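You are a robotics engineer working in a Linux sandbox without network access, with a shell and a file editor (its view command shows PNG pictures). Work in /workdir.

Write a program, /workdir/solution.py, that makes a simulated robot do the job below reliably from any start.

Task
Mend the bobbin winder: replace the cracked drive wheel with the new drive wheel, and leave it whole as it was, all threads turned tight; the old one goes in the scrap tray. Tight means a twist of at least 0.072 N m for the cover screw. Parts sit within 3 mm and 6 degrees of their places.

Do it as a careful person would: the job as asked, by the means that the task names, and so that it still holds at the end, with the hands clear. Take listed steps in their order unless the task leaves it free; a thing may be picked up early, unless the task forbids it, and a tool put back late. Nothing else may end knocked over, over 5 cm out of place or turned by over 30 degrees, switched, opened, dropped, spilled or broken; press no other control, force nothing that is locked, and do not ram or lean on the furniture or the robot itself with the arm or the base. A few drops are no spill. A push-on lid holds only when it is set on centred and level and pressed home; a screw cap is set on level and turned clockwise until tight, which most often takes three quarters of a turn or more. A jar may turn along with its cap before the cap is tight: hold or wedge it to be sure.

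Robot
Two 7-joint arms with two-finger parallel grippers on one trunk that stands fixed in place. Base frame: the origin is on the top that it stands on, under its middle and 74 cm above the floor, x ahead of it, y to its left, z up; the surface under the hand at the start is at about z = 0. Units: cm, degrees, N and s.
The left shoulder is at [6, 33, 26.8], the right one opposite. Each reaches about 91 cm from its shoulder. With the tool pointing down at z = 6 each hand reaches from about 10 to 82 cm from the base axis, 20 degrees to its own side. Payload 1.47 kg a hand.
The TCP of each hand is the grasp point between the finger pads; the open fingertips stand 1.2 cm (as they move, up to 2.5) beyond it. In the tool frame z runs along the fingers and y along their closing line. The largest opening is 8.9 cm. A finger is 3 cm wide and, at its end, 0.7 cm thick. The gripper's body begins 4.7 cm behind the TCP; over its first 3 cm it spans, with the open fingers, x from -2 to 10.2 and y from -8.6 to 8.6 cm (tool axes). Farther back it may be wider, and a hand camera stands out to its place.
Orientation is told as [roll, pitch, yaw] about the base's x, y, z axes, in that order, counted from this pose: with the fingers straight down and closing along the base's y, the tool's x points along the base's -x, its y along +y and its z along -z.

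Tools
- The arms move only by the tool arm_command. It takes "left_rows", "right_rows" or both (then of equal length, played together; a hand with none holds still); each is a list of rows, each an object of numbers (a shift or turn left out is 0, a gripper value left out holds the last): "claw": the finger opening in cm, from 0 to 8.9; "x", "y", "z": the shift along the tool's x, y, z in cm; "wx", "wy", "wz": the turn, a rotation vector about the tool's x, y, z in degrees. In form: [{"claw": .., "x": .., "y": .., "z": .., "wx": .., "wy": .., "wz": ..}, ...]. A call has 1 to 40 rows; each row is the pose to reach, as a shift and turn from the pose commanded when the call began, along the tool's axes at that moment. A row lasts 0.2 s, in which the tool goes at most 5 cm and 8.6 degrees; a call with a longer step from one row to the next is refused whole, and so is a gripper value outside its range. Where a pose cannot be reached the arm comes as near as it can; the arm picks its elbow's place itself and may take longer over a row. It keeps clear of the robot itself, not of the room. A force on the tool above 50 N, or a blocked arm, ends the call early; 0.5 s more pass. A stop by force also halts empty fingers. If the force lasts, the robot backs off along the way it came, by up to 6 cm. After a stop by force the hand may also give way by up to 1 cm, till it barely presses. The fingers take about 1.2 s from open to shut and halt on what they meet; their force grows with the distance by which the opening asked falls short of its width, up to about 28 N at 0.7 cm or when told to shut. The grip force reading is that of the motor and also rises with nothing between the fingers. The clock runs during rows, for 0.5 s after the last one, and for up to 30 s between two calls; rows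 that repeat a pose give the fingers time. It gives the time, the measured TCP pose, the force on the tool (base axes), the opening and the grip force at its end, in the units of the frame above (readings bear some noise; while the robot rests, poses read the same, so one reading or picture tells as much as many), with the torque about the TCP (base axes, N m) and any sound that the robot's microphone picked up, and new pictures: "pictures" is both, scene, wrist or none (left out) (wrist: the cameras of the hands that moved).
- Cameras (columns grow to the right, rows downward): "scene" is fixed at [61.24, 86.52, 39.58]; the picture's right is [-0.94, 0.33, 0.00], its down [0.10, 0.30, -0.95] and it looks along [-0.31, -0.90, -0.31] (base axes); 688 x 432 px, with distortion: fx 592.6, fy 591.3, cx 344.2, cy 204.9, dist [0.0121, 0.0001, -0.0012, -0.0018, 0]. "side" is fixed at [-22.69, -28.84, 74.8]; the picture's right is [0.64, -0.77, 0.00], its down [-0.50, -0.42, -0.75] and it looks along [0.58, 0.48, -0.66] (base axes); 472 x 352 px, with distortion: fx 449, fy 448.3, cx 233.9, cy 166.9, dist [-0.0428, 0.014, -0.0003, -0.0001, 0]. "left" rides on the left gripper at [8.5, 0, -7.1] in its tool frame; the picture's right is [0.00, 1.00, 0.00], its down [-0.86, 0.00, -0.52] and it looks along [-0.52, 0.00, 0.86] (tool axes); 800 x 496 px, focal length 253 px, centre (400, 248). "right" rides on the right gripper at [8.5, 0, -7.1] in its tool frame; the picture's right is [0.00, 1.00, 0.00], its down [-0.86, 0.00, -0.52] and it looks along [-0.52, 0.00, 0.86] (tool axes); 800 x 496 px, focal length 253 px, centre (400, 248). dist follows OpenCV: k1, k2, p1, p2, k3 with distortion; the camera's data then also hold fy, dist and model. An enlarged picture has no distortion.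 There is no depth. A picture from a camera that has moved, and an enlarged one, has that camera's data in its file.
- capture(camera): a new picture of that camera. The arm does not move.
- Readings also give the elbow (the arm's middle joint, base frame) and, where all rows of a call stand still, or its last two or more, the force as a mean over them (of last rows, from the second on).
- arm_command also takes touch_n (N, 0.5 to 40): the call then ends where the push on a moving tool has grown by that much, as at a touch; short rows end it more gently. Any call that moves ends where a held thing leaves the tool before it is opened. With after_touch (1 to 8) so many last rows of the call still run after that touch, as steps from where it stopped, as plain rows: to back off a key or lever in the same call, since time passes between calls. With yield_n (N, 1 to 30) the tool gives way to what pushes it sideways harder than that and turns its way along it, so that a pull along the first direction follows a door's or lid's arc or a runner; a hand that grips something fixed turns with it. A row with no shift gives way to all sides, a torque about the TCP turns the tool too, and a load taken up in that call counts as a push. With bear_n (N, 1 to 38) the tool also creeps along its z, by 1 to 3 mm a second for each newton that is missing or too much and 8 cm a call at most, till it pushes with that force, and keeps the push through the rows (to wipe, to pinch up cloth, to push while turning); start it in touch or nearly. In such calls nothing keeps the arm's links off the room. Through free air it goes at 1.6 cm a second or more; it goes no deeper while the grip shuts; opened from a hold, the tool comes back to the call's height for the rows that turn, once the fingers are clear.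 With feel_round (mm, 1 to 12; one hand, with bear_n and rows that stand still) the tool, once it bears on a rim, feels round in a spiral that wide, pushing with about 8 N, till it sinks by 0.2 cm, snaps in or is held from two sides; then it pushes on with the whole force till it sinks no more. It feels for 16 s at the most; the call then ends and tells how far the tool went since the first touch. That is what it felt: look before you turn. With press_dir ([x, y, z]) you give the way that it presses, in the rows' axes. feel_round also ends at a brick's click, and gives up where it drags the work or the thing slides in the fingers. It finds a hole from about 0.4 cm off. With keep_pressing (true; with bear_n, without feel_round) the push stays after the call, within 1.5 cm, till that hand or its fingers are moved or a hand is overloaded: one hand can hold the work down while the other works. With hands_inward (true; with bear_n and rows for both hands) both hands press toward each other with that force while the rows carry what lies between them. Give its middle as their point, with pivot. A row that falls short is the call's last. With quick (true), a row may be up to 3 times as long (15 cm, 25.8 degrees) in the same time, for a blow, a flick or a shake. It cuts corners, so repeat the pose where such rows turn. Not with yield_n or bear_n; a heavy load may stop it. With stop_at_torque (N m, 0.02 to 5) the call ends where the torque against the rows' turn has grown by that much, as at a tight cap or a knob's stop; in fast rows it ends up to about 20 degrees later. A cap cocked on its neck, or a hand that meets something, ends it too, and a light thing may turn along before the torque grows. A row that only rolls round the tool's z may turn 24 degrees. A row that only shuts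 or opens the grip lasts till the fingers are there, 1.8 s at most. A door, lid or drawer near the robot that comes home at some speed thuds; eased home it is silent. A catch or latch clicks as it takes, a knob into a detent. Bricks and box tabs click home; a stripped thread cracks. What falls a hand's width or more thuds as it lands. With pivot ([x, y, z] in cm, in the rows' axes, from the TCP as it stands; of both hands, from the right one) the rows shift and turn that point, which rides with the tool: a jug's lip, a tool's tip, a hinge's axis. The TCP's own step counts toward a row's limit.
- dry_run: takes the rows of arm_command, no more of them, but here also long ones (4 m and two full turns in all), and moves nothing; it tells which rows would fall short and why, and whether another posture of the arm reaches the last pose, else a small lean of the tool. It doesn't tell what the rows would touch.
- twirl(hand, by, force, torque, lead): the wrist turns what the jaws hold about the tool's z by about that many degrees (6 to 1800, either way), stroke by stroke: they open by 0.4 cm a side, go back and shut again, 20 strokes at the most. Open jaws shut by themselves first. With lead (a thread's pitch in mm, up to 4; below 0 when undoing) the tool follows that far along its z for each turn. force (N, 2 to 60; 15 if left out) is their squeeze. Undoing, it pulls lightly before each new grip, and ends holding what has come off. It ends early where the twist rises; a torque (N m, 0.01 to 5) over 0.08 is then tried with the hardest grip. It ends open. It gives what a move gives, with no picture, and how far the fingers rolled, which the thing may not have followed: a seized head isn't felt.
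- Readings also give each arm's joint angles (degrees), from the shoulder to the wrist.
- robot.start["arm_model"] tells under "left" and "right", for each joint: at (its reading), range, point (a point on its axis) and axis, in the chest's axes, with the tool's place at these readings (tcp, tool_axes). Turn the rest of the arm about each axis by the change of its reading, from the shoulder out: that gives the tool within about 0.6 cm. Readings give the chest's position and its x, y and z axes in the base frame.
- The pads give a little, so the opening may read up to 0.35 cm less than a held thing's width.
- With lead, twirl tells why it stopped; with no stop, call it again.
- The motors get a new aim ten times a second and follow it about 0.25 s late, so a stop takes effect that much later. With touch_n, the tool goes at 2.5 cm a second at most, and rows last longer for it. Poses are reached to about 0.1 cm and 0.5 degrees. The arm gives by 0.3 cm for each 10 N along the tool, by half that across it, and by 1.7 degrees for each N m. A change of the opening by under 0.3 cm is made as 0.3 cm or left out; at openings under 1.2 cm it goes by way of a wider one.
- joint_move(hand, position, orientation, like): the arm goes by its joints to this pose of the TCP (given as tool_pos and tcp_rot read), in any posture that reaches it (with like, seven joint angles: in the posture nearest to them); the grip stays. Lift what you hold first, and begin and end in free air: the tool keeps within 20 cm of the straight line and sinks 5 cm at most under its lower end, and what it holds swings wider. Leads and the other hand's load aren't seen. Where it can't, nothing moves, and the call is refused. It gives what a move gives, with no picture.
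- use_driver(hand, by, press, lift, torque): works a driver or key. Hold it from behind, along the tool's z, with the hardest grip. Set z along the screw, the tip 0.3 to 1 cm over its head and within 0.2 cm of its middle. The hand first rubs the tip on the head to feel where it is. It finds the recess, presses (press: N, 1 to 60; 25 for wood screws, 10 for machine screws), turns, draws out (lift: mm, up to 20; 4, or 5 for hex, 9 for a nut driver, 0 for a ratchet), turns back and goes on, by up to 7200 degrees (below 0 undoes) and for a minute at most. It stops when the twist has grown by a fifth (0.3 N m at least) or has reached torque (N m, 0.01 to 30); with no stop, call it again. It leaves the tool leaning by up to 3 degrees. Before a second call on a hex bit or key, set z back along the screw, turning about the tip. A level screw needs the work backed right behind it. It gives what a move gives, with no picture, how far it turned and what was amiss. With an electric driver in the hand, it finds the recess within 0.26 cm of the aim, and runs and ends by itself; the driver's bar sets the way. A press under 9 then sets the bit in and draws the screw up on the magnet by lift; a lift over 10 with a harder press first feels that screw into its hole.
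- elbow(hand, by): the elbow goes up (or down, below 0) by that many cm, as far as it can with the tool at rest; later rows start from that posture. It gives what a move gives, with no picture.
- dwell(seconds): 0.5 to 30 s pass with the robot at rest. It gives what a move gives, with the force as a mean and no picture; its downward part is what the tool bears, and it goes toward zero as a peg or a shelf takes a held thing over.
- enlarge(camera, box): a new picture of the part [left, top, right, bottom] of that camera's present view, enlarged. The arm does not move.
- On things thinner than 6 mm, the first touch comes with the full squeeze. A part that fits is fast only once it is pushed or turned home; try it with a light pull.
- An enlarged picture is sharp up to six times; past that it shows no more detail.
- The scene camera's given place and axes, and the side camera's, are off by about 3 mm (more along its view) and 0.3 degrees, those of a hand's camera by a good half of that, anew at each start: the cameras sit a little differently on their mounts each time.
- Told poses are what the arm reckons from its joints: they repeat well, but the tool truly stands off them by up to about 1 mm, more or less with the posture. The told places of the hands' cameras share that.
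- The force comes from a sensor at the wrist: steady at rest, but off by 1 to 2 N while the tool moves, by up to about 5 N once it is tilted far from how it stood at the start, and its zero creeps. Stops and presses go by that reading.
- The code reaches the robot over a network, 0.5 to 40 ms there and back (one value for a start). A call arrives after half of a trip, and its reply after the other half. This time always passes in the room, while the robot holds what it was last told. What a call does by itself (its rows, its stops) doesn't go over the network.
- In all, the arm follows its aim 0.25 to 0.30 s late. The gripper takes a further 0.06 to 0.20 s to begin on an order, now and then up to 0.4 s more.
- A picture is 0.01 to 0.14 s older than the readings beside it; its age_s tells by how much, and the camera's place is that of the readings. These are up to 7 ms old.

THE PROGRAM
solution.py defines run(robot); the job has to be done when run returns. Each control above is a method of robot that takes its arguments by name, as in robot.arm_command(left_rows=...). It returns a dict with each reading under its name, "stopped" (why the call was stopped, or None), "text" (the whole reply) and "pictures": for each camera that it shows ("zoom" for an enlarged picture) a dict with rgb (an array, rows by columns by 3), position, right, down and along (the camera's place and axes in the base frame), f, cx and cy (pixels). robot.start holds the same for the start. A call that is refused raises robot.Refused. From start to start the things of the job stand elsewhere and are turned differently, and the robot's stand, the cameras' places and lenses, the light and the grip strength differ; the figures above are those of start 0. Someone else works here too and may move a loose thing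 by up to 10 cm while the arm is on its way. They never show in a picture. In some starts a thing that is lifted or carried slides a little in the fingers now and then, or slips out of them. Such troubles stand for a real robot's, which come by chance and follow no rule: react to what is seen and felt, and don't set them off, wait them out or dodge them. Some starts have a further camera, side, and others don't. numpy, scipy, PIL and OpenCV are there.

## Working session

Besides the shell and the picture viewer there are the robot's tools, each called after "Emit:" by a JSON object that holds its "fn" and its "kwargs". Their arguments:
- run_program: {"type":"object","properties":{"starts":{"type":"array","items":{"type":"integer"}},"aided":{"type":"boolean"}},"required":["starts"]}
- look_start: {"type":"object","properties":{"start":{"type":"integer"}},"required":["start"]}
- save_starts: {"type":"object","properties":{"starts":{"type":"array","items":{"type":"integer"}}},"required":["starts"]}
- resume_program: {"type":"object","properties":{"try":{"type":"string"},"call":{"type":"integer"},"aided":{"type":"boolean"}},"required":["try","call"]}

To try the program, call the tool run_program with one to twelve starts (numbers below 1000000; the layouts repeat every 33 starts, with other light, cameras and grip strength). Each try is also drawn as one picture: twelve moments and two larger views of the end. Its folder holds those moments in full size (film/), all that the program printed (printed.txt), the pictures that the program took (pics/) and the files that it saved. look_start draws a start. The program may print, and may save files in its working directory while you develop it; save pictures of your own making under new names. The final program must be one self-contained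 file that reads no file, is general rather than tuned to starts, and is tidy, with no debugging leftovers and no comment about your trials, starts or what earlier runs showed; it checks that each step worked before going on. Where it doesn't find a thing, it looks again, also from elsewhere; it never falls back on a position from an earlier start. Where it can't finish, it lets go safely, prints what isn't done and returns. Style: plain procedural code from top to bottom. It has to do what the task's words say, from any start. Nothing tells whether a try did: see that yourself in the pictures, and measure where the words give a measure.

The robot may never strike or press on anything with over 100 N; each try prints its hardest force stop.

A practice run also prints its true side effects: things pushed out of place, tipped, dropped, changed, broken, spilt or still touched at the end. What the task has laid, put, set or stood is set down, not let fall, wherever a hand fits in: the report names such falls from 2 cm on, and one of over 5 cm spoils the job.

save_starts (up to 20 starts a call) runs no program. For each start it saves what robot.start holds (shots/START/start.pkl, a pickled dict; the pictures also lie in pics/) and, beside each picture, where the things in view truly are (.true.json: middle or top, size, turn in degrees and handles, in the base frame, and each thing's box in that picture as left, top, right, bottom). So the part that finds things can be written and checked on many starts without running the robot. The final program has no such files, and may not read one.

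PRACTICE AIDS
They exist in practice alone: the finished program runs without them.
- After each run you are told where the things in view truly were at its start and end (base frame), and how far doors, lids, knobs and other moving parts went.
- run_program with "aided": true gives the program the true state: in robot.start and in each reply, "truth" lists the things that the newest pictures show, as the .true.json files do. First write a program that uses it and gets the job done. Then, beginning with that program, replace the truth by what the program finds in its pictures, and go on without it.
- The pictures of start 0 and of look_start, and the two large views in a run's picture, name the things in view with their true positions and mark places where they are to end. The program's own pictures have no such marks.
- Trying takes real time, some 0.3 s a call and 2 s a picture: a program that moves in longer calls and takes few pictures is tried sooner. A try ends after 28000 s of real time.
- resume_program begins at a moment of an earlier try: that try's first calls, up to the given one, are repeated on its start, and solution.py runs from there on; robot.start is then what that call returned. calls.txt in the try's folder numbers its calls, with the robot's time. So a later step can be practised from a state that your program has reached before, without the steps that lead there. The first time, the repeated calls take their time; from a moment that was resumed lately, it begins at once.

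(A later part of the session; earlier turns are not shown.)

```bash
cd /workdir && cat src/p1.py
```

```text
"""Mend the bobbin winder: take it apart, swap the drive wheel, and put it together again.

The right hand does the work and looks with its own camera before every grasp and every fit.
The left hand holds the winder down while the collar is pulled. Units: cm, degrees, N, N m.
A pose is a pair of a position and a rotation matrix in the base frame.
"""
import itertools

import cv2
import numpy as np
from scipy.spatial.transform import Rotation

UP = np.array([0.0, 0.0, 1.0])
ZERO = np.zeros(3)
LEVEL = np.eye(3)
DOWN = np.diag([-1.0, 1.0, -1.0])
BASE = {'left': np.array([6.0, 33.0, 0.0]), 'right': np.array([6.0, -33.0, 0.0])}
LENS_PLACE = np.array([8.5, 0.0, -7.1])
LENS_AXES = np.array([[0.0, -0.856, -0.517], [1.0, 0.0, 0.0], [0.0, -0.517, 0.856]])

SPINDLE_TIP = 11.04
SCREWS = {'first screw': 4.4, 'second screw': -4.4}
THREAD, PITCH = 6 * 360, 0.07
SEAT = {'old wheel': 5.82, 'new wheel': 5.82, 'cover': 5.5, 'collar': 8.54, 'bobbin': 9.39, 'driver': 0.5}
HEAD_TIGHT, HEAD_FREE = 8.8, 9.25    # heights of a screw's top
RECESS, SCREW_LENGTH = 0.32, 1.6
PRESS = 0.33                        # how far the screwdriver's tip is aimed under the floor of a recess
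POST_TOP, COVER_TOP = 8.12, 8.4
STAND_TOP = 3.98
HOLDERS = [('stand', (-6, 0, 4.9)), ('stand', (-3.5, 0, 4.9)), ('collar', (0, 0, 1.6))]     # for a screw's top
SCREW_LEAN = -13                    # keeps the hand clear of the screwdriver in its stand
TRAY_FLOOR = 0.4
TIGHT = 0.15                        # the twist to reach: twice what counts as tight
GOOD_MATCH, FAIR_MATCH = 0.65, 0.45   # shares of a thing's edges that a picture has to show
FIXED = (0, 0, 0, 0, 0, 0)
TRIES = 6
SLIPPED = 'left the tool'           # how the robot tells that the fingers have lost a thing
LOOKOUTS = [(0, 32), (50, 32), (-35, 32), (25, 48), (75, 36, -40), (10, 24)]
NUDGES = [ZERO, (0.5, 0, 0), (-0.5, 0, 0), (0, 0.5, 0), (0, -0.5, 0)]

now = {}                # the newest readings, and the robot itself
aim = {}                # the pose last commanded to each hand
where = {}              # for each thing, what it rests on or is held by, and its pose on that
lost = set()            # the things that have fallen, and lie no one knows how
views = []              # the first wide pictures of the table
unwound = dict.fromkeys(SCREWS, 0)      # how far each screw is turned out
twisted = {}            # for each thing, how far the hand's yaw on it was from the thing's own heading
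mount = np.zeros(6)     # how the right camera sits off its told place: shift, then turn


class Mishap(Exception):
    """A step did not work out."""


class Cramped(Mishap):
    """A hand cannot get where it is needed."""


# ---------------------------------------------------------------- geometry

def unit(v):
    return v / np.linalg.norm(v, axis=-1, keepdims=True)


def turn(vector):
    return Rotation.from_rotvec(vector, degrees=True).as_matrix()


def rotvec(matrix):
    return Rotation.from_matrix(matrix).as_rotvec(degrees=True)


def spin(angle):
    return turn([0, 0, angle])


def wrap(angle):
    return (angle + 180) % 360 - 180


def heading(v):
    return np.degrees(np.arctan2(v[1], v[0]))


def span(a, b):
    """Distance between two points, seen from above."""
    return float(np.hypot(a[0] - b[0], a[1] - b[1]))


def at_height(p, z):
    return np.array([p[0], p[1], z], float)


def attitude(yaw, lean=0.0):
    """Tool axes with the fingers down, leaned about their closing line."""
    return spin(yaw) @ turn([0, lean, 0]) @ DOWN


def yaw_of(axes):
    return heading(axes[:, 1]) - 90


def tilt_of(axes):
    return np.degrees(np.arccos(np.clip(axes[2, 2], -1, 1)))


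def fingertip(width):
    """How far the fingertips stand beyond the TCP at this opening."""
    return np.sqrt(5.5 ** 2 - (width / 2 - 0.9) ** 2) - 3.0


def compose(a, b):
    return a[0] + a[1] @ b[0], a[1] @ b[1]


def inverse(a):
    return -a[0] @ a[1], a[1].T


def raised(pose, by):
    return pose[0] + by * UP, pose[1]


def drawn_back(pose, by):
    """A tool's pose, drawn back along the fingers; raised instead where they lie rather level."""
    return (pose[0] - by * pose[1][:, 2], pose[1]) if tilt_of(pose[1]) > 135 else raised(pose, by)


def tool_pose(hand='right'):
    axes = Rotation.from_euler('xyz', now[hand + '_tcp_rot'], degrees=True).as_matrix() @ DOWN
    return np.array(now[hand + '_tool_pos'], float), axes


def pose_of(name, changes=()):
    """A thing's pose in the base frame, with trial changes to it and to what it rests on."""
    if name in ('table', 'hand'):
        return tool_pose() if name == 'hand' else (ZERO, LEVEL)
    support, at, axes = where[name]
    if name in changes:
        at, axes = at + changes[name][:3], turn(changes[name][3:]) @ axes
    return compose(pose_of(support, changes), (at, axes))


def attach(name, support, pose=None):
    """Note that a thing now rests on this support, at this pose in the base frame."""
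    where[name] = (support, *compose(inverse(pose_of(support)), pose or pose_of(name)))


def lose(name):
    attach(name, 'table')
    lost.add(name)


def is_lying(name):
    return tilt_of(pose_of(name)[1]) > 25


def family(name):
    """A thing and all that rests on it."""
    return [name] + [member for other in where if where[other][0] == name for member in family(other)]


def in_hand():
    return next((name for name in where if where[name][0] == 'hand'), None)


def slant():
    """How far the held thing is from upright in the fingers; below 0 where its top is toward the camera."""
    axes = DOWN @ where[in_hand()][2]
    return tilt_of(axes) * (1 if axes[0, 2] > 0.1 or abs(axes[1, 2]) > 0.25 else -1)


# ---------------------------------------------------------------- shapes of the things

def lathe(at, axes, profile, rings=(), sides=()):
    """A round solid; rings (r, z, points) and sides (r, z0, z1, points) are its visible edges."""
    return dict(at=at, axes=axes, profile=np.array(profile, float), rings=rings, sides=sides)


def block(at, axes, low, high, edges=False, wall=np.inf):
    """A box; with a wall's thickness it is hollow and open below."""
    return dict(at=at, axes=axes, low=np.array(low, float), high=np.array(high, float), edges=edges, wall=wall)


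def hole(at, axes, r):
    """The rim of a hole in a level face."""
    return lathe(at, axes, [(r, -0.1), (r, 0)], [(r, 0.001, 20)])


def bobbin(at, axes):
    profile = [(1.283, 0), (1.283, 0.14), (1.177, 0.141), (1.177, 1.069), (1.283, 1.07), (1.283, 1.16)]
    rings = [(1.283, 0.14, 40), (1.283, 1.07, 40), (1.283, 1.161, 50), (0.314, 1.161, 20)]
    return [lathe(at, axes, profile, rings)]


def collar(at, axes):
    profile = [(1.511, 0.02), (1.511, 0.826), (1.465, 0.889)]
    rings = [(1.511, 0.02, 50), (1.511, 0.826, 50), (1.465, 0.89, 30), (0.305, 0.89, 24)]
    return [lathe(at, axes, profile, rings, [(1.511, 0.2, 0.7, 3)])]


def wheel(at, axes):
    profile = [(2, 0), (2.2, 0.2), (2.2, 0.7), (2, 0.9), (0.9, 0.911), (0.9, 2), (0.8, 2.1)]
    rings = [(2.2, 0.2, 50), (2.2, 0.7, 30), (1.712, 0.912, 60), (0.8, 2.101, 20), (0.433, 2.101, 24),
             (1.712, -0.001, 60), (0.433, -0.001, 24)]
    return [lathe(at, axes, profile, rings, [(0.9, 1.1, 1.9, 4)])]


def cover(at, axes):
    holes = [hole(at + axes @ [x, 0, 2.9], axes, r) for x, r in ((0, 0.48), (-4.4, 0.31), (4.4, 0.31))]
    return [block(at, axes, [-5.41, -2.9, 0], [5.41, 2.9, 2.9], True, 0.3),
            block(at, axes @ DOWN, [-5.11, -2.6, -2.6], [5.11, 2.6, 0], True, 0), *holes]


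def screw(at, axes):
    """A screw, with its origin in the middle of the head's top."""
    profile = [(0.17, -SCREW_LENGTH), (0.25, -1.49), (0.25, -0.431), (0.432, -0.43), (0.432, -0.1), (0.37, 0)]
    rings = [(0.432, -0.43, 24), (0.432, -0.1, 14), (0.37, 0.001, 24), (0.285, 0.001, 24), (0.25, -1.49, 24)]
    return [lathe(at, axes, profile, rings, [(0.432, -0.35, -0.15, 2), (0.25, -1.4, -0.5, 10)])]


def driver(at, axes):
    """The screwdriver, with its origin at the tip."""
    profile = [(0.06, 0), (0.24, 0.35), (0.24, 1.1), (0.3, 1.413), (0.3, 6.969), (0.59, 6.97),
               (1.257, 7.471), (1.257, 14.1), (1.1, 14.45)]
    rings = [(0.3, 1.413, 30), (1.257, 7.471, 50), (1.103, 14.451, 50)]
    return [lathe(at, axes, profile, rings, [(0.3, 1.6, 6, 20), (1.292, 7.9, 13.7, 14)])]


def stand(at, axes):
    """The screwdriver's stand, with its origin on the table under the screwdriver's hole."""
    holes = [hole(at + axes @ [x, 0, STAND_TOP], axes, r) for x, r in ((0, 0.376), (-3.5, 0.312), (-6, 0.312))]
    return [block(at, axes, [-7.49, -2.48, 0], [2.5, 2.48, STAND_TOP], True), *holes]


def winder(at, axes):
    """The bare winder's works, with the origin on the table under the spindle."""
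    spindle = lathe(at, axes, [(0.415, 5.5), (0.415, 8.51), (0.283, 8.56), (0.283, 10.94), (0.183, SPINDLE_TIP)],
                    [(0.283, 10.94, 24), (0.183, SPINDLE_TIP + 0.001, 16), (0.415, 8.51, 16)], [(0.283, 8.8, 10.7, 10)])
    posts = [lathe(at + x * axes[:, 0], axes, [(0.55, 5.5), (0.55, 8.02), (0.45, POST_TOP)],
                   [(0.245, POST_TOP + 0.001, 20), (0.55, 8.02, 20)], [(0.55, 6, 7.8, 4)]) for x in SCREWS.values()]
    pinion = lathe(at + 2.755 * axes[:, 0], axes, [(0.495, 5.5), (0.495, 6.8), (0.355, 6.96)], [(0.355, 6.961, 14)])
    return [spindle, *posts, pinion]


def body(at, axes):
    """The winder's body: a box whose rounded top edges show as outlines against the table."""
    rims = [lathe(at + axes @ start, axes @ turn(swing), [(0.5, 0), (0.5, length)], sides=[(0.5, 1, length - 1, n)])
            for start, swing, length, n in (([-6.5, 5.5, 5], [0, 90, 0], 19, 24), ([-6.5, -5.5, 5], [0, 90, 0], 19, 24),
                                            ([-6.5, 5.5, 5], [90, 0, 0], 11, 12), ([12.5, 5.5, 5], [90, 0, 0], 11, 12))]
    return [*rims, block(at, axes, [-7, -6, 0], [13, 6, 5]), block(at, axes, [-6.5, -5.5, 0], [12.5, 5.5, 5.49])]


def fingers(at, axes):
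    half, tip = now['right_width'] / 2, fingertip(now['right_width']) + 0.05
    return [block(at, axes, [-1.55, half - 0.05, -5], [1.55, half + 1.3, tip]),
            block(at, axes, [-1.55, -half - 1.3, -5], [1.55, 0.05 - half, tip])]


SHAPE = {'bobbin': bobbin, 'collar': collar, 'old wheel': wheel, 'new wheel': wheel, 'cover': cover,
         'first screw': screw, 'second screw': screw, 'driver': driver, 'stand': stand,
         'winder': winder, 'body': body}


def bounds(name, axes):
    """The low and high corners of the box round a thing that is turned this way about its origin."""
    solid = SHAPE[name](ZERO, LEVEL)[0]
    if 'profile' in solid:
        points = [(r * np.cos(a), r * np.sin(a), z) for r, z in solid['profile'] for a in np.arange(24) * np.pi / 12]
    else:
        points = list(itertools.product(*zip(solid['low'], solid['high'])))
    return (points @ axes.T).min(0), (points @ axes.T).max(0)


def size_of(name, axes=LEVEL):
    return np.ptp(bounds(name, axes), axis=0)


def middle_of(name, axes):
    """The way from the origin of a thing that is turned this way to its middle, or to that of its handle."""
    return np.mean(bounds(name, axes), axis=0) + 3.5 * (name == 'driver') * axes[:, 2]


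def resting(name, at, axes):
    """The pose of a thing that is turned this way and lies with its middle over a place."""
    return at - at_height(middle_of(name, axes), bounds(name, axes)[0][2]), axes


# How each thing looks from above: patches of (colour, height, middle, half size, from, to), where
# from and to bound the distance from the rectangle of that half size.
ROUND = (0, 0)
SIGNS = {
    'winder': [('cream', 5.5, (3, 0), (10, 6), -1.6, -0.3), ('table', 5.5, (3, 0), (10, 6), 0.4, 2),
               ('red', 5.6, (10.2, 3), ROUND, -1, 1.4)],
    'tray': [('red', 1.6, ROUND, (5.5, 4.5), -2.5, 0), ('not red', 1.6, ROUND, (5.5, 4.5), 0.4, 1.5),
             ('table', 1.6, ROUND, (5.5, 4.5), 0.4, 2.5)],
    'stand': [('yellow', 15, ROUND, ROUND, -1, 1.1), ('yellow', 8.3, ROUND, ROUND, -1, 1.1),
              ('wood', STAND_TOP, (-2.5, 0), (5, 2.5), -3, 0),
              ('table', STAND_TOP, (-2.5, 0), (5, 2.5), 0.4, 2)],
    'leaflet': [('table', 0, (0, -1.5), (21, 1.4), -2, 0), ('not table', 0, (0, 1.5), (21, 1.4), -2, 0),
                ('not table', 0, (0, 9.6), (21, 9.6), -10, 0), ('table', 0, (0, 9.6), (21, 9.6), 0, 3)],
    'new wheel': [('dark', 0.7, ROUND, ROUND, 1.7, 2.2), ('not table', 0.9, ROUND, ROUND, -1, 2),
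                  ('not dark', 1.3, ROUND, ROUND, -1, 1.4), ('table', 0.6, ROUND, ROUND, 2.6, 3.4)],
    'lying screw': [('not floor', 0.43, (-0.58, 0), (0.19, 0.44), -1, 0), ('not floor', 0.28, (0.2, 0), (0.6, 0.2), -1, 0),
                    ('floor', 0.3, (0.5, 0), (0.4, 0.3), 0.05, 0.25), ('floor', 0.3, ROUND, (0.8, 0.44), 0.2, 0.5)],
}
HEADINGS = {'winder': range(0, 360, 4), 'tray': range(0, 180, 6), 'stand': range(0, 360, 8),
            'leaflet': range(-180, 0, 3), 'new wheel': [0], 'lying screw': range(0, 360, 4)}

# What a thing may fall on, as colour and height, and the turns in which it may then lie.
FLOORS = {'table': ('table', 0.0), 'tray': ('red', TRAY_FLOOR), 'winder': ('cream', 5.5), 'cover': ('grey', 2.9)}
RESTS = {name: [(0, -tilt, 0) for tilt in tilts] + [(90, 0, 0), (-90, 0, 0)] * (name == 'cover')
         for names, tilts in ((['bobbin', 'collar'], (0, 90)), (['old wheel', 'new wheel'], (0, 90, 135, 180)),
                              (['cover'], (0, 90, 180, 270)), (['driver'], [90]), (SCREWS, [78])) for name in names}

# The room that each thing takes: boxes of (middle, half size, height).
BULK = {
    'winder': [((3, 0), (10, 6), 5.5), (ROUND, (0.3, 0.3), SPINDLE_TIP), (ROUND, (5, 0.6), 8.2)],
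    'body': [((10.2, 3), (0.4, 0.4), 11), ((10.2, 3), (1.6, 1.6), 5.8), ((10.2, -3), (1, 1), 9.5)],
    'cover': [(ROUND, (5.4, 2.9), 2.9)],
    'first screw': [(ROUND, (0.45, 0.45), 0)],
    'second screw': [(ROUND, (0.45, 0.45), 0)],
    'collar': [(ROUND, (1.4, 1.4), 0.9)],
    'bobbin': [(ROUND, (1.2, 1.2), 1.2)],
    'old wheel': [(ROUND, (2, 2), 2.1)],
    'new wheel': [(ROUND, (2, 2), 2.1)],
    'driver': [(ROUND, (1.3, 1.3), 14.6)],
    'stand': [((-2.5, 0), (5, 2.5), STAND_TOP), ((-2.5, 0), (7.5, 1.5), 0.7)],
    'tray': [(ROUND, (5.5, 4.5), TRAY_FLOOR), *[((x, 0), (0.2, 4.5), 2.2) for x in (-5.3, 5.3)],
             *[((0, y), (5.5, 0.2), 2.2) for y in (-4.3, 4.3)]],
    'leaflet': [((0, 9.65), (21, 9.65), 26.5)],
    'wall': [((0, 50), (200, 50), 200)],
}

# How each thing is held: its width, the fingertips' height over its foot, and the opening beforehand.
GRIP = {'bobbin': (2.56, 0.22, 4.6), 'collar': (3.0, 0.16, 4.8), 'cover': (5.8, 1.0, 8.0),
        'old wheel': (1.8, 1.1, 3.4), 'new wheel': (1.8, 1.1, 3.4), 'driver': (2.6, 9.8, 5.0),
        'first screw': (0.88, -0.8, 2.0), 'second screw': (0.88, -0.8, 2.0)}
```

```bash
cd /workdir && cat src/p2.py
```

```text
# ---------------------------------------------------------------- finding things by colour

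def camera(picture, change=0):
    """The camera of a picture; the right one is corrected by what is known of its mount."""
    offset = (mount + change) * (picture['hand'] == 'right')
    u, _, vt = np.linalg.svd(np.column_stack([picture['right'], picture['down'], picture['along']]))
    axes = u @ vt
    return dict(eye=picture['position'] + axes @ offset[:3], axes=axes @ turn(offset[3:]), f=picture['f'],
                middle=np.array([picture['cx'], picture['cy']]) - 0.5, size=picture['rgb'].shape[1::-1])


def project(cam, points):
    d = (points - cam['eye']) @ cam['axes']
    return cam['middle'] + cam['f'] * d[..., :2] / np.maximum(d[..., 2:], 1e-3)


def sample(image, pixels, border=cv2.BORDER_REPLICATE):
    flat = np.clip(pixels, -9, 9999).astype(np.float32).reshape(len(pixels), -1, 2)
    values = cv2.remap(image, flat, None, cv2.INTER_LINEAR, borderMode=border)
    return values.reshape(pixels.shape[:-1] + image.shape[2:])


def colours(picture):
    """How much each pixel is of each named colour, judged against the green of the table."""
    if 'colours' not in picture:
        r, g, b = np.log(cv2.GaussianBlur(picture['rgb'].astype(np.float32), (0, 0), 0.8) + 3).transpose(2, 0, 1)
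        u, v = r - g, b - g
        counts, us, vs = np.histogram2d(u[g > 3.5], v[g > 3.5], 40, [[-0.44, -0.04]] * 2)
        counts = cv2.GaussianBlur(counts, (0, 0), 1.5)
        peaks = (counts == cv2.dilate(counts, np.ones((7, 7)))) * counts
        i, j = np.unravel_index((peaks * us[:-1, None] ** 4 * vs[:-1] ** 2).argmax(), counts.shape)
        u, v = u - np.float32(us[i] + 0.005), v - np.float32(vs[j] + 0.005)
        off = np.hypot(u, v)
        tint = np.hypot(*(x - np.median(x[100:-100, 250:-250]) for x in (u + v, 0.7 * (u - v))))
        light = g - (np.median(g[off < 0.04]) if (off < 0.04).any() else np.median(g))

        def above(x, limit, soft):
            return np.clip((x - limit) / soft + 0.5, 0, 1)
        picture['colours'] = {
            'table': above(-off, -0.085, 0.06),
            'floor': above(-tint, -0.08, 0.05) * above(g - cv2.blur(g, (151, 151)), -0.45, 0.2),
            'dark': above(-light, 0.45, 0.4) * above(-u, -0.4, 0.1),
            'cream': above(-np.hypot(u - 0.2, v - 0.04), -0.1, 0.06) * above(light, -0.1, 0.3),
            'grey': above(-np.hypot(u - 0.12, v - 0.17), -0.11, 0.06),
            'red': above(u, 0.5, 0.2) * above(v, -0.16, 0.1),
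            'wood': above(u, 0.34, 0.1) * above(-v, 0.05, 0.08) * above(v, -0.65, 0.2),
            'yellow': above(-v, 0.35, 0.2) * above(-u, -0.5, 0.1)}
    return picture['colours']


def grid(middle, reach, step):
    """Places on the table within a square around the middle."""
    line = np.arange(-round(reach / step), round(reach / step) + 1) * step
    x, y = np.meshgrid(middle[0] + line, middle[1] + line, indexing='ij')
    return np.dstack([x, y, 0 * x])


def plan(pictures, kind, places):
    """How much each place shows a colour in any of the pictures, or with 'not', in none."""
    found = np.max([sample(colours(picture)[kind.split()[-1]], project(camera(picture), places), cv2.BORDER_CONSTANT)
                    for picture in pictures], axis=0)
    return 1 - found if kind.startswith('not') else found


def box_distance(local, middle, half):
    d = np.abs(local[..., :2] - middle) - half
    return np.linalg.norm(np.maximum(d, 0), axis=-1) + np.minimum(d.max(-1), 0)


def search(pictures, name, middle, reach, floor=0.0):
    """The best match of a thing's colour patches near the middle, as (score, pose)."""
    size = max(np.hypot(*np.abs(mid) + half) + far for _, _, mid, half, _, far in SIGNS[name])
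    step = float(np.clip(size / 26, reach / 250, 1.0))
    places, stamp = grid(middle, reach + size, step) + floor * UP, grid(ROUND, size, step)
    maps = [plan(pictures, kind, places + z * UP) for kind, z, *_ in SIGNS[name]]
    near = np.hypot(places[..., 0] - middle[0], places[..., 1] - middle[1]) < reach
    best = -1.0, None
    for yaw in HEADINGS[name]:
        score = near.astype(np.float32)
        for found, (_, _, mid, half, inner, outer) in zip(maps, SIGNS[name]):
            d = box_distance(stamp @ spin(yaw), mid, half)
            patch = np.clip(np.minimum(d - inner, outer - d) / step + 0.5, 0, 1).astype(np.float32)
            score *= cv2.filter2D(found, -1, patch / patch.sum())
        k = np.unravel_index(score.argmax(), score.shape)
        if score[k] > best[0]:
            best = float(score[k]), (places[k], spin(yaw))
    return best


def strays(picture, name):
    """The places where a picture shows something unknown of about this thing's size, the likeliest first."""
    def meet(pixels, z):
        rays = np.c_[(pixels - cam['middle']) / cam['f'], np.ones(len(pixels))] @ cam['axes'].T
        return cam['eye'] + rays * (z - cam['eye'][2]) / np.minimum(rays[:, 2:], -0.1)

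    def is_over_support(points):
        at, axes = pose_of(support)
        return support == 'table' or box_distance((points - at) @ axes, *BULK[support][0][:2]) < -0.3
    cam, own, found = camera(picture), family(name), []
    for support, (kind, height) in FLOORS.items():
        floor = pose_of(support)[0][2] + height
        mask = np.uint8(colours(picture)['yellow'] > 0.5 if name == 'driver' else colours(picture)[kind] < 0.5)[::2, ::2]
        for z in np.arange(floor + 0.5, 16) if name != 'driver' else ():
            points = meet(2 * np.c_[columns, rows], z)
            mask[rows, columns] = (room(points, own) > 0.3) & (z > floor + 1 or is_over_support(points))
        _, _, stats, middles = cv2.connectedComponentsWithStats(mask.copy())
        for count, at in zip(stats[1:, cv2.CC_STAT_AREA], meet(2 * middles[1:], floor + size_of(name).min() / 2)):
            area = count * (2 * (at - cam['eye']) @ cam['axes'][:, 2] / cam['f']) ** 2
            misfit = abs(np.log(area / np.sort(size_of(name))[1:].prod() / 0.7))
            if misfit < 1.4 and support not in (name, *lost) and is_over_support(at) and room(at, own) > 0:
                found.append((misfit + span(at, pose_of(name)[0]) / 15 + (room(at, own) < 0.8), at_height(at, floor)))
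    return [at for _, at in sorted(found, key=lambda stray: stray[0]) if visible(picture['fingers'], at[None], cam)[0]]


# ---------------------------------------------------------------- measuring things by their edges

def outline(solid, eye):
    """Points on a solid's edges, with the edges' directions."""
    points, along = [np.zeros((0, 3))], [np.zeros((0, 3))]
    for r, z, n in solid.get('rings', ()):
        a = np.linspace(0, 2 * np.pi, n, endpoint=False)
        points.append(np.c_[r * np.cos(a), r * np.sin(a), np.full(n, z)])
        along.append(np.c_[-np.sin(a), np.cos(a), np.zeros(n)])
    ex, ey, _ = (eye - solid['at']) @ solid['axes']
    for r, z0, z1, n in solid.get('sides', ()):
        for side in (-1, 1):
            a = np.arctan2(ey, ex) + side * np.arccos(r / max(r, np.hypot(ex, ey)))
            points.append(np.c_[np.full(n, r * np.cos(a)), np.full(n, r * np.sin(a)), np.linspace(z0, z1, n)])
            along.append(np.tile(UP, (n, 1)))
    if solid.get('edges'):
        (x0, y0, z0), (x1, y1, z1) = solid['low'], solid['high']
        corners = [(x0, y0), (x1, y0), (x1, y1), (x0, y1)]
        for i, corner in enumerate(corners):
            for a, b, n in (((*corners[i - 1], z1), (*corner, z1), 30 if i % 2 else 24),
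                            ((*corners[i - 1], z0), (*corner, z0), 14), ((*corner, z0), (*corner, z1), 5)):
                points.append(np.linspace(a, b, n + 2)[1:-1])
                along.append(np.tile(unit(np.subtract(b, a)), (n, 1)))
    return solid['at'] + np.vstack(points) @ solid['axes'].T, np.vstack(along) @ solid['axes'].T


def solids_of(names, changes=()):
    return [solid for name in names if name in SHAPE for solid in SHAPE[name](*pose_of(name, changes))]


def outlines(names, eye, changes=()):
    """The edge points of these things, with their directions and the name of the thing for each."""
    parts = [(*outline(solid, eye), name) for name in names for solid in solids_of([name], changes)]
    points, along, owners = zip(*parts)
    return np.vstack(points), np.vstack(along), np.repeat(owners, [len(part) for part in points])


def inside(solid, points):
    q = (points - solid['at']) @ solid['axes']
    if 'profile' in solid:
        r, z = solid['profile'].T
        return np.hypot(q[..., 0], q[..., 1]) < np.interp(q[..., 2], z, r, 0, 0) - 0.004
    low, high, wall = solid['low'], solid['high'], solid['wall']
    within = np.all((q > low + 0.004) & (q < high - 0.004), axis=-1)
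    within[within] = np.any((q[within] < low + (wall, wall, 0)) | (q[within] > high - wall), axis=-1)
    return within


def visible(solids, points, cam):
    depths = np.r_[np.arange(0.03, 1, 0.04), np.arange(1, 4, 0.08), np.arange(4, 18, 0.25)]
    rays = points[:, None] + unit(cam['eye'] - points)[:, None] * depths[:, None]
    pixels = project(cam, points)
    clear = np.all((pixels > 4) & (pixels < np.array(cam['size']) - 5), axis=1)
    for solid in solids:
        clear[clear] = ~inside(solid, rays[clear]).any(1)
    return clear


def tone(picture):
    """The smoothed picture, with its dark parts brought up. Also notes how grainy it is."""
    if 'tone' not in picture:
        smooth = cv2.GaussianBlur(np.sqrt(picture['rgb'].astype(np.float32) / 255 + 0.01), (0, 0), 0.9)
        picture['tone'] = smooth
        picture['grain'] = float(np.median(np.linalg.norm(smooth[2::5, ::5] - smooth[:-2:5, ::5], axis=-1)) / 2)
    return picture['tone']


def nearest_edges(picture, pixels, tangents, reach):
    """For each pixel, how far across its edge the picture has one, and how clear that one is."""
    normals = tangents @ [[0, 1], [-1, 0]]
    d = np.arange(-reach - 1, reach + 1.01, 0.5)
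    line = pixels[:, None, None] + d[:, None, None] * normals[:, None, None]
    values = sample(tone(picture), line + np.array([[-2], [0], [2]]) * tangents[:, None, None]).mean(2)
    d, slope = d[3:-3], np.linalg.norm(values[:, 4:] - values[:, :-4], axis=-1) / 2
    before, here, after = slope[:, :-2], slope[:, 1:-1], slope[:, 2:]
    peak = (here >= before) & (here > after)
    k = np.arange(len(pixels)), np.argmax(peak * np.sqrt(here) * np.exp(-0.8 * (d / reach) ** 2), axis=1)
    shift = 0.25 * (after[k] - before[k]) / (np.abs(2 * here[k] - before[k] - after[k]) + 1e-9)
    clearness = peak[k] * np.clip((here[k] - picture['grain']) / 0.016, 0, 1) ** 2
    return d[k[1]] + np.clip(shift, -0.25, 0.25), clearness, normals


def motions(name, points, owners, cam, changes):
    """How the edge points move, as the camera sees them, with each of a thing's six freedoms."""
    if name == 'mount':
        origin, frame, share = cam['eye'], cam['axes'], -1
    else:
        origin, frame = pose_of(name, changes)[0], pose_of(where[name][0], changes)[1]
        share = np.isin(owners, family(name))[:, None]
    return ([share * axis + 0 * points for axis in frame.T]
            + [share * np.cross(np.radians(axis), points - origin) for axis in frame.T])


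def fit(pictures, slacks, start=ZERO, reaches=(0.35, 0.2, 0.12, 0.07, 0.04)):
    """Adjust the poses of things until their edges lie on those of the pictures.

    slacks tells for each thing how far it may be off in shift and turn; start is a first shift for
    the first of them. Returns the changes, and for each thing the share of its edges that was found.
    """
    names = [name for name in slacks if name != 'mount']
    prior = (np.concatenate(list(slacks.values())) + 1e-4) ** -2
    x = np.r_[start, np.zeros(len(prior) - 3)]
    changes = dict(zip(slacks, x.reshape(-1, 6)))
    for reach in reaches:
        solids, rows = solids_of(where, changes), []
        for picture in pictures:
            cam = camera(picture, changes.get('mount', 0))
            points, along, owners = outlines(names, cam['eye'], changes)
            clear = visible(solids + picture['fingers'], points, cam)
            if clear.sum() < 10:
                return changes, dict.fromkeys(names + ['all', 'count'], 0.0)
            points, along, owners = points[clear], along[clear], owners[clear]
            pixels = project(cam, points)
            tangents = unit(project(cam, points + 0.01 * along) - pixels + 1e-9)
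            window = max(3, round(reach * cam['f'] / np.linalg.norm(points.mean(0) - cam['eye'])))
            gap, weight, normals = nearest_edges(picture, pixels, tangents, window)
            moves = np.array([move for name in slacks for move in motions(name, points, owners, cam, changes)])
            slopes = ((project(cam, points + 1e-3 * moves) - pixels) * normals).sum(-1).T / 1e-3
            rows.append((slopes, gap, weight, owners))
        slopes, gaps, weights, owners = map(np.concatenate, zip(*rows))
        step = 0 * x
        for scale in np.geomspace(window, max(0.8, window / 5), 6):
            w = weights / (1 + ((gaps - slopes @ step) / scale) ** 2) ** 2 / (4 * scale ** 2)
            step = np.linalg.solve(slopes.T @ (slopes * w[:, None]) + np.diag(prior), slopes.T @ (w * gaps) - prior * x)
        x += step
    found = (weights > 0.03) & (np.abs(gaps - slopes @ step) < 1.5)
    shares = {name: found[owners == name].sum() / max(12, np.sum(owners == name)) for name in names}
    return changes, dict(shares, all=found.sum() / max(40, len(found)), count=found.sum())


def best_shift(picture, name, shifts, changes=(), blur=0.0):
    """The shift that lays a thing's edges best on the picture's, and by what factor it stands out."""
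    cam = camera(picture)
    points, along, _ = outlines([name], cam['eye'], changes)
    clear = visible(solids_of([name, where[name][0]], changes), points, cam)
    if clear.sum() < 10:
        return ZERO, 0.0
    points, along = points[clear], along[clear]
    across = unit(project(cam, points + 0.01 * along) - project(cam, points)) @ [[0, 1], [-1, 0]]
    across *= max(1.0, blur * cam['f'] / np.linalg.norm(points[0] - cam['eye']))
    pixels = project(cam, points + shifts[:, None])
    slopes = np.linalg.norm(sample(tone(picture), pixels + across) - sample(tone(picture), pixels - across), axis=-1)
    scores = np.sqrt(slopes).mean(1)
    return shifts[scores.argmax()], scores.max() / np.median(scores)


def adopt(changes):
    for name, change in changes.items():
        if name == 'mount':
            mount[:] += change
        else:
            support, at, axes = where[name]
            where[name] = support, at + change[:3], turn(change[3:]) @ axes
```

```bash
cd /workdir && cat src/p3.py
```

```text
# ---------------------------------------------------------------- room for the hands

def hand_points(opening):
    """Points all over the fingers, and points all over the rest of a hand, in the tool frame."""
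    def fill(*boxes):
        lines = [[np.linspace(a, b, int((b - a) / 1.5) + 2) for a, b in box] for box in boxes]
        return np.vstack([np.stack(np.meshgrid(*axes), -1).reshape(-1, 3) for axes in lines])
    y = opening / 2
    tips = fill([(-1.5, 1.5), (-y - 0.9, y + 0.9), (-1, fingertip(opening))], [(-2, 2), (-y - 3.5, y + 3.5), (-4.7, -2)])
    palm = fill([(-2, 2.5), (-min(7, y + 4.8), min(7, y + 4.8)), (-7.7, -4.7)])
    lens = fill([(7, 10.4), (-2.4, 2.4), (-7.7, -6.2)], [(2, 11.4), (-2.4, 2.4), (-10.2, -7.8)])
    wrist = [spin(angle) @ [5.6, 0, z] for angle in range(0, 360, 20) for z in (-8.4, -11, -14, -17, -21, -25)]
    return tips, np.vstack([palm, lens, wrist])


def room(points, but=()):
    """How far each point is from the things on the table, the named ones left out."""
    least = np.full(points.shape[:-1], 99.0)
    for name in where:
        if name in BULK and name not in (*but, *lost, *family('hand')):
            at, axes = pose_of(name)
            local = (points - at) @ axes
            for middle, half, height in BULK[name]:
                over = np.maximum(local[..., 2] - height, -local[..., 2] - 1)
                if name == 'leaflet':
                    over = np.maximum(over, 0.5 * local[..., 2] - 0.866 * local[..., 1])
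                least = np.minimum(least, np.maximum(box_distance(local, middle, half), over))
    return least


def carried(points, poses):
    return np.array([at + points @ axes.T for at, axes in poses])


def has_room(pose, opening, working_on):
    """Whether a hand fits at this pose; its fingers may come close to what they work on."""
    if span(pose[0] - 31 * pose[1][:, 2], BASE['right']) < 16:     # the wrist
        return False
    tips, body = (carried(points, [pose]) for points in hand_points(opening))
    near = [name for name in family(working_on) if name != 'body']
    return room(tips + 0.3 * UP, near).min() > 0.3 and min(room(body).min(), body[..., 2].min()) > 0.8


def free_spots(radius):
    """Empty places on the table for a thing of this radius, the handiest first."""
    spindle = pose_of('winder')[0]
    places = grid(spindle, 44, 1.0)
    green = plan(views, 'table', places)
    for name in where:
        if where[name][0] == 'table' and name in GRIP:
            green[np.linalg.norm(places - pose_of(name)[0], axis=-1) < 4] = 1
    margin = np.minimum(cv2.distanceTransform(np.uint8(green > 0.4), cv2.DIST_L2, 5), room(places)) - radius
    out = np.linalg.norm(places - BASE['right'], axis=-1)
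    cost = (np.linalg.norm(places - spindle, axis=-1) + 3 * np.maximum(7 - margin, 0)
            + 3 * np.maximum(np.abs(out - 40) - 13, 0) + 3 * np.maximum(24 - np.linalg.norm(places, axis=-1), 0)
            + 3 * np.maximum(30 - np.linalg.norm(places - BASE['left'], axis=-1), 0))
    spots = []
    for k in np.argsort(cost, axis=None):
        spot = places.reshape(-1, 3)[k]
        if margin.flat[k] > 2.5 and all(span(spot, other) > 6 for other in spots):
            spots.append(spot)
            if len(spots) == 8:
                break
    return spots


# ---------------------------------------------------------------- moving the hands

def call(control, **arguments):
    try:
        now.update(getattr(now['robot'], control)(**arguments))
    except now['robot'].Refused as reason:
        raise Mishap(f'the robot refuses: {reason}') from None
    if 'heard:' in now['text']:
        now['snapped'] = 'snap' in now['text'].partition('heard:')[2]


def force(hand='right'):
    return np.array(now[hand + '_ft_force'], float)


def steps(start, poses, shift=4.8, swing=8.4):
    """The poses, with more between them so that no step is too long."""
    out = []
    for at, axes in poses:
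        line, w = at - start[0], rotvec(start[1].T @ axes)
        n = int(np.ceil(max(1, np.linalg.norm(line) / shift, np.linalg.norm(w) / swing)))
        out += [(start[0] + line * k / n, start[1] @ turn(w * k / n)) for k in range(1, n + 1)]
        start = at, axes
    return out


def as_rows(hand, poses, claw=None):
    rows, w = [], ZERO
    for pose in poses:
        shift, axes = compose(inverse(aim[hand]), pose)
        short = rotvec(axes)
        w = min(short, short - 360 * unit(short + 1e-12), key=lambda v: np.linalg.norm(v - w))
        rows.append(dict(zip(('x', 'y', 'z', 'wx', 'wy', 'wz'), np.round(np.r_[shift, w], 4).tolist())))
        if claw is not None:
            rows[-1]['claw'] = float(claw)
    return rows


def reachable(*legs):
    """Whether the arms can follow these legs one after another; each is a hand and its poses."""
    stages = [dict(aim)]
    for hand, poses in legs:
        stages += [{**stages[-1], hand: pose} for pose in poses]
    rows = {hand + '_rows': as_rows(hand, [stage[hand] for stage in stages[1:]]) for hand, _ in legs}
    try:
        return 'every row is in reach' in now['robot'].dry_run(**rows)['text']
    except now['robot'].Refused:
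        return False


def play(hand, poses, claw=None, **options):
    """Move a hand through the poses. Returns why it was stopped, if it was."""
    for k in range(0, len(poses), 40):
        part = poses[k:k + 40]
        call('arm_command', **{hand + '_rows': as_rows(hand, part, claw)}, **options)
        stopped = now['stopped']
        if not stopped and 'bear_n' not in options and np.linalg.norm(tool_pose(hand)[0] - part[-1][0]) > 1.6:
            stopped = 'the arm fell short'
        follow_aim(hand, part, stopped, 'bear_n' in options)
        name = in_hand()
        if name and hand == 'right' and (now['right_width'] < 0.6 * now['held width'] or SLIPPED in str(stopped)):
            lose(name)
            raise Mishap(f'the {name} slipped out of the fingers')
        if stopped:
            return stopped
    return None


def follow_aim(hand, poses, stopped, pressed):
    """Keep track of the commanded pose, from which the next rows will count."""
    at, axes = tool_pose(hand)
    if stopped:
        line = steps(aim[hand], poses, 0.05, 0.5)
        poses = [min(line, key=lambda p: np.linalg.norm(p[0] - at) + 4 * np.linalg.norm(p[1] - axes))]
    off, twist = at - poses[-1][0], rotvec(poses[-1][1].T @ axes)
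    if pressed:
        share = 1.0
    elif np.linalg.norm(force(hand)) > 2.5 and not stopped:
        share = 0.0
    elif np.linalg.norm(off) > 0.25 or np.linalg.norm(twist) > 1.2:
        share = 1.0
    else:
        share = 0.0 if stopped else 0.25
    aim[hand] = poses[-1][0] + share * off, poses[-1][1] @ turn(share * twist)


def move(pose, hand='right', shift=4.8, **options):
    """Move a hand along a straight line. Where the right arm falls short, it goes on with a lower elbow."""
    for _ in range(4):
        stopped = play(hand, steps(aim[hand], [pose], shift), **options)
        if stopped or hand == 'left' or aim[hand][0][2] < pose[0][2] + 0.3 or now['right_elbow'][2] < 38:
            break
        call('elbow', hand=hand, by=-4)
    return stopped


def set_claw(opening, hand='right'):
    play(hand, [aim[hand]], opening)


def press(hand, push):
    """Lower a hand onto what is close under it, until it pushes with this force or something snaps home."""
    wanted = force(hand)[2] + push
    move(raised(aim[hand], -2.1), hand, 0.25, touch_n=4)
    for _ in range(10):
        missing = wanted - force(hand)[2]
        if missing < 1.5 or now.get('snapped') or move(raised(aim[hand], -min(0.4, 0.025 * missing)), hand, 0.08):
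            break
    return wanted - force(hand)[2] < 5


def roll_at(hand, at, yaw):
    """The wrist's roll: 0 when the camera faces away from the arm's base."""
    return wrap(yaw - heading(at - BASE[hand]) - 180)


def present_roll(hand):
    joint = now[hand + '_joint angles'][6] * (1 if hand == 'left' else -1)
    return joint + wrap(roll_at(hand, aim[hand][0], yaw_of(aim[hand][1])) - joint)


def arcs(hand, goal):
    """Ways to the goal round the arm's base, seen from above: the direct one, then one that keeps closer in."""
    def polar(at, axes):
        return np.r_[heading(at - BASE[hand]), span(at, BASE[hand]), roll_at(hand, at, yaw_of(axes)),
                     rotvec(spin(-yaw_of(axes)) @ axes @ DOWN)]
    first, last = polar(*aim[hand]), polar(*goal)
    first[2] = present_roll(hand)
    is_far = abs(last[2] - first[2]) > 30 or span(aim[hand][0], goal[0]) > 12
    for most in (99, 28) if is_far else (99,):
        between = [np.r_[min(knot[0], 68), np.clip(knot[1], 24, most), knot[2:]]    # wide of the trunk and the base
                   for knot in (first, last) if is_far and (knot[0] > 72 or not 22 < knot[1] < most)]
        arc = [first]
        for a, b in zip([first] + between, between + [last]):
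            d = b - a
            n = max(1, np.hypot(np.radians(d[0]) * max(a[1], b[1]), d[1]) / 5.5,
                    np.hypot(d[0] + d[2], np.linalg.norm(d[3:])) / 20)
            arc += list(np.linspace(a, b, int(np.ceil(n)) + 1)[1:])
        yield [(BASE[hand] + spin(v[0])[:, 0] * v[1], spin(v[0] + v[2] + 180) @ turn(v[3:]) @ DOWN) for v in arc]


def route(hand, goal, then=()):
    """A way to the goal that is just high enough to clear everything.

    Gives None where the arm could not follow that way, and then these further poses.
    """
    def lifted(lowest):
        return [raised(pose, z) for pose, z in zip(arc, np.linspace(*np.maximum(ends, lowest), len(arc)))]

    def is_clear(way):
        swept = carried(points, steps(way[0], way, 2.5, 20))
        return swept[..., 2].min() > 0.8 and room(swept).min() > min(2.0 if len(way) > 2 else 0.8, from_wall - 0.3)
    points = np.vstack(hand_points(now[hand + '_width']))
    if hand == 'right' and in_hand():
        at, axes = tool_pose()
        points = np.vstack([points, (outlines([in_hand()], at)[0][::3] - at) @ axes, where[in_hand()][1]])
    ends, from_wall = (aim[hand][0][2], goal[0][2]), room(carried(points, [raised(aim[hand], 60)])).min()
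    heights = np.arange(min(ends), max(*ends, 44) + 1)
    for arc in arcs(hand, goal):
        if is_clear(lifted(heights[-1])):
            lowest = next(z for z in heights if is_clear(lifted(z)))
            way = lifted(lowest)
            way = [way[0]] * 2 * bool(lowest > ends[0]) + way[1:] + [way[-1], goal] * bool(lowest > ends[1])
            return way if reachable((hand, way + list(then))) else None
    return None


def travel(goals, hand='right', claw=None):
    """Take a hand through free air to the first of these poses that it can reach."""
    for goal in goals:
        way = route(hand, goal)
        if way:
            stopped = play(hand, steps(aim[hand], way, 6, 21), claw, quick=True)
            if stopped:
                raise Mishap(f'the {hand} hand was stopped on its way: {stopped}')
            if now[hand + '_elbow'][2] < 46 and goal[0][2] > 7:
                call('elbow', hand=hand, by=30)
            return goal
    raise Mishap(f'the {hand} hand cannot get there')


def make_reachable(pose):
    """Lower the right elbow until the hand can go straight on to this pose."""
    for _ in range(6):
        if reachable(('right', [pose])):
            return
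        if now['right_elbow'][2] > 38:
            call('elbow', hand='right', by=-4)
    raise Mishap('the right arm cannot reach down there')


def stances(at, leans=(0,), yaws=range(0, 360, 20), most=165):
    """Pairs of yaw and lean for the right hand at a place, the easiest first."""
    def effort(stance):
        roll = roll_at('right', at, stance[0])
        if in_hand() and abs(slant()) > 30:     # a hand that has to lie level points best across the arm
            return abs(abs(roll) - 90)
        return abs(roll) + 0.6 * abs(roll - present_roll('right')) + 25 * abs(stance[1])
    return sorted(((yaw, lean) for yaw in yaws for lean in leans if abs(roll_at('right', at, yaw)) < most), key=effort)


def pick(options, complaint):
    """The first of the options; after each mishap in this step, the next one, as far as they go."""
    first = list(itertools.islice(options, now['mishaps'] + 1))
    if not first:
        raise Cramped(complaint)
    return first[-1]


def choose(options, goal, opening, working_on, rise):
    """An option whose goal has room for the right hand and can be reached from above. For a lying thing, the first."""
    poses = ((option, goal(*option)) for option in options)
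    good = (option for option, pose in poses
            if has_room(pose, opening, working_on) and route('right', drawn_back(pose, rise), [pose]))
    return pick(itertools.islice(good, 1 if is_lying(working_on) else None), f'the hand cannot get at the {working_on}')
```

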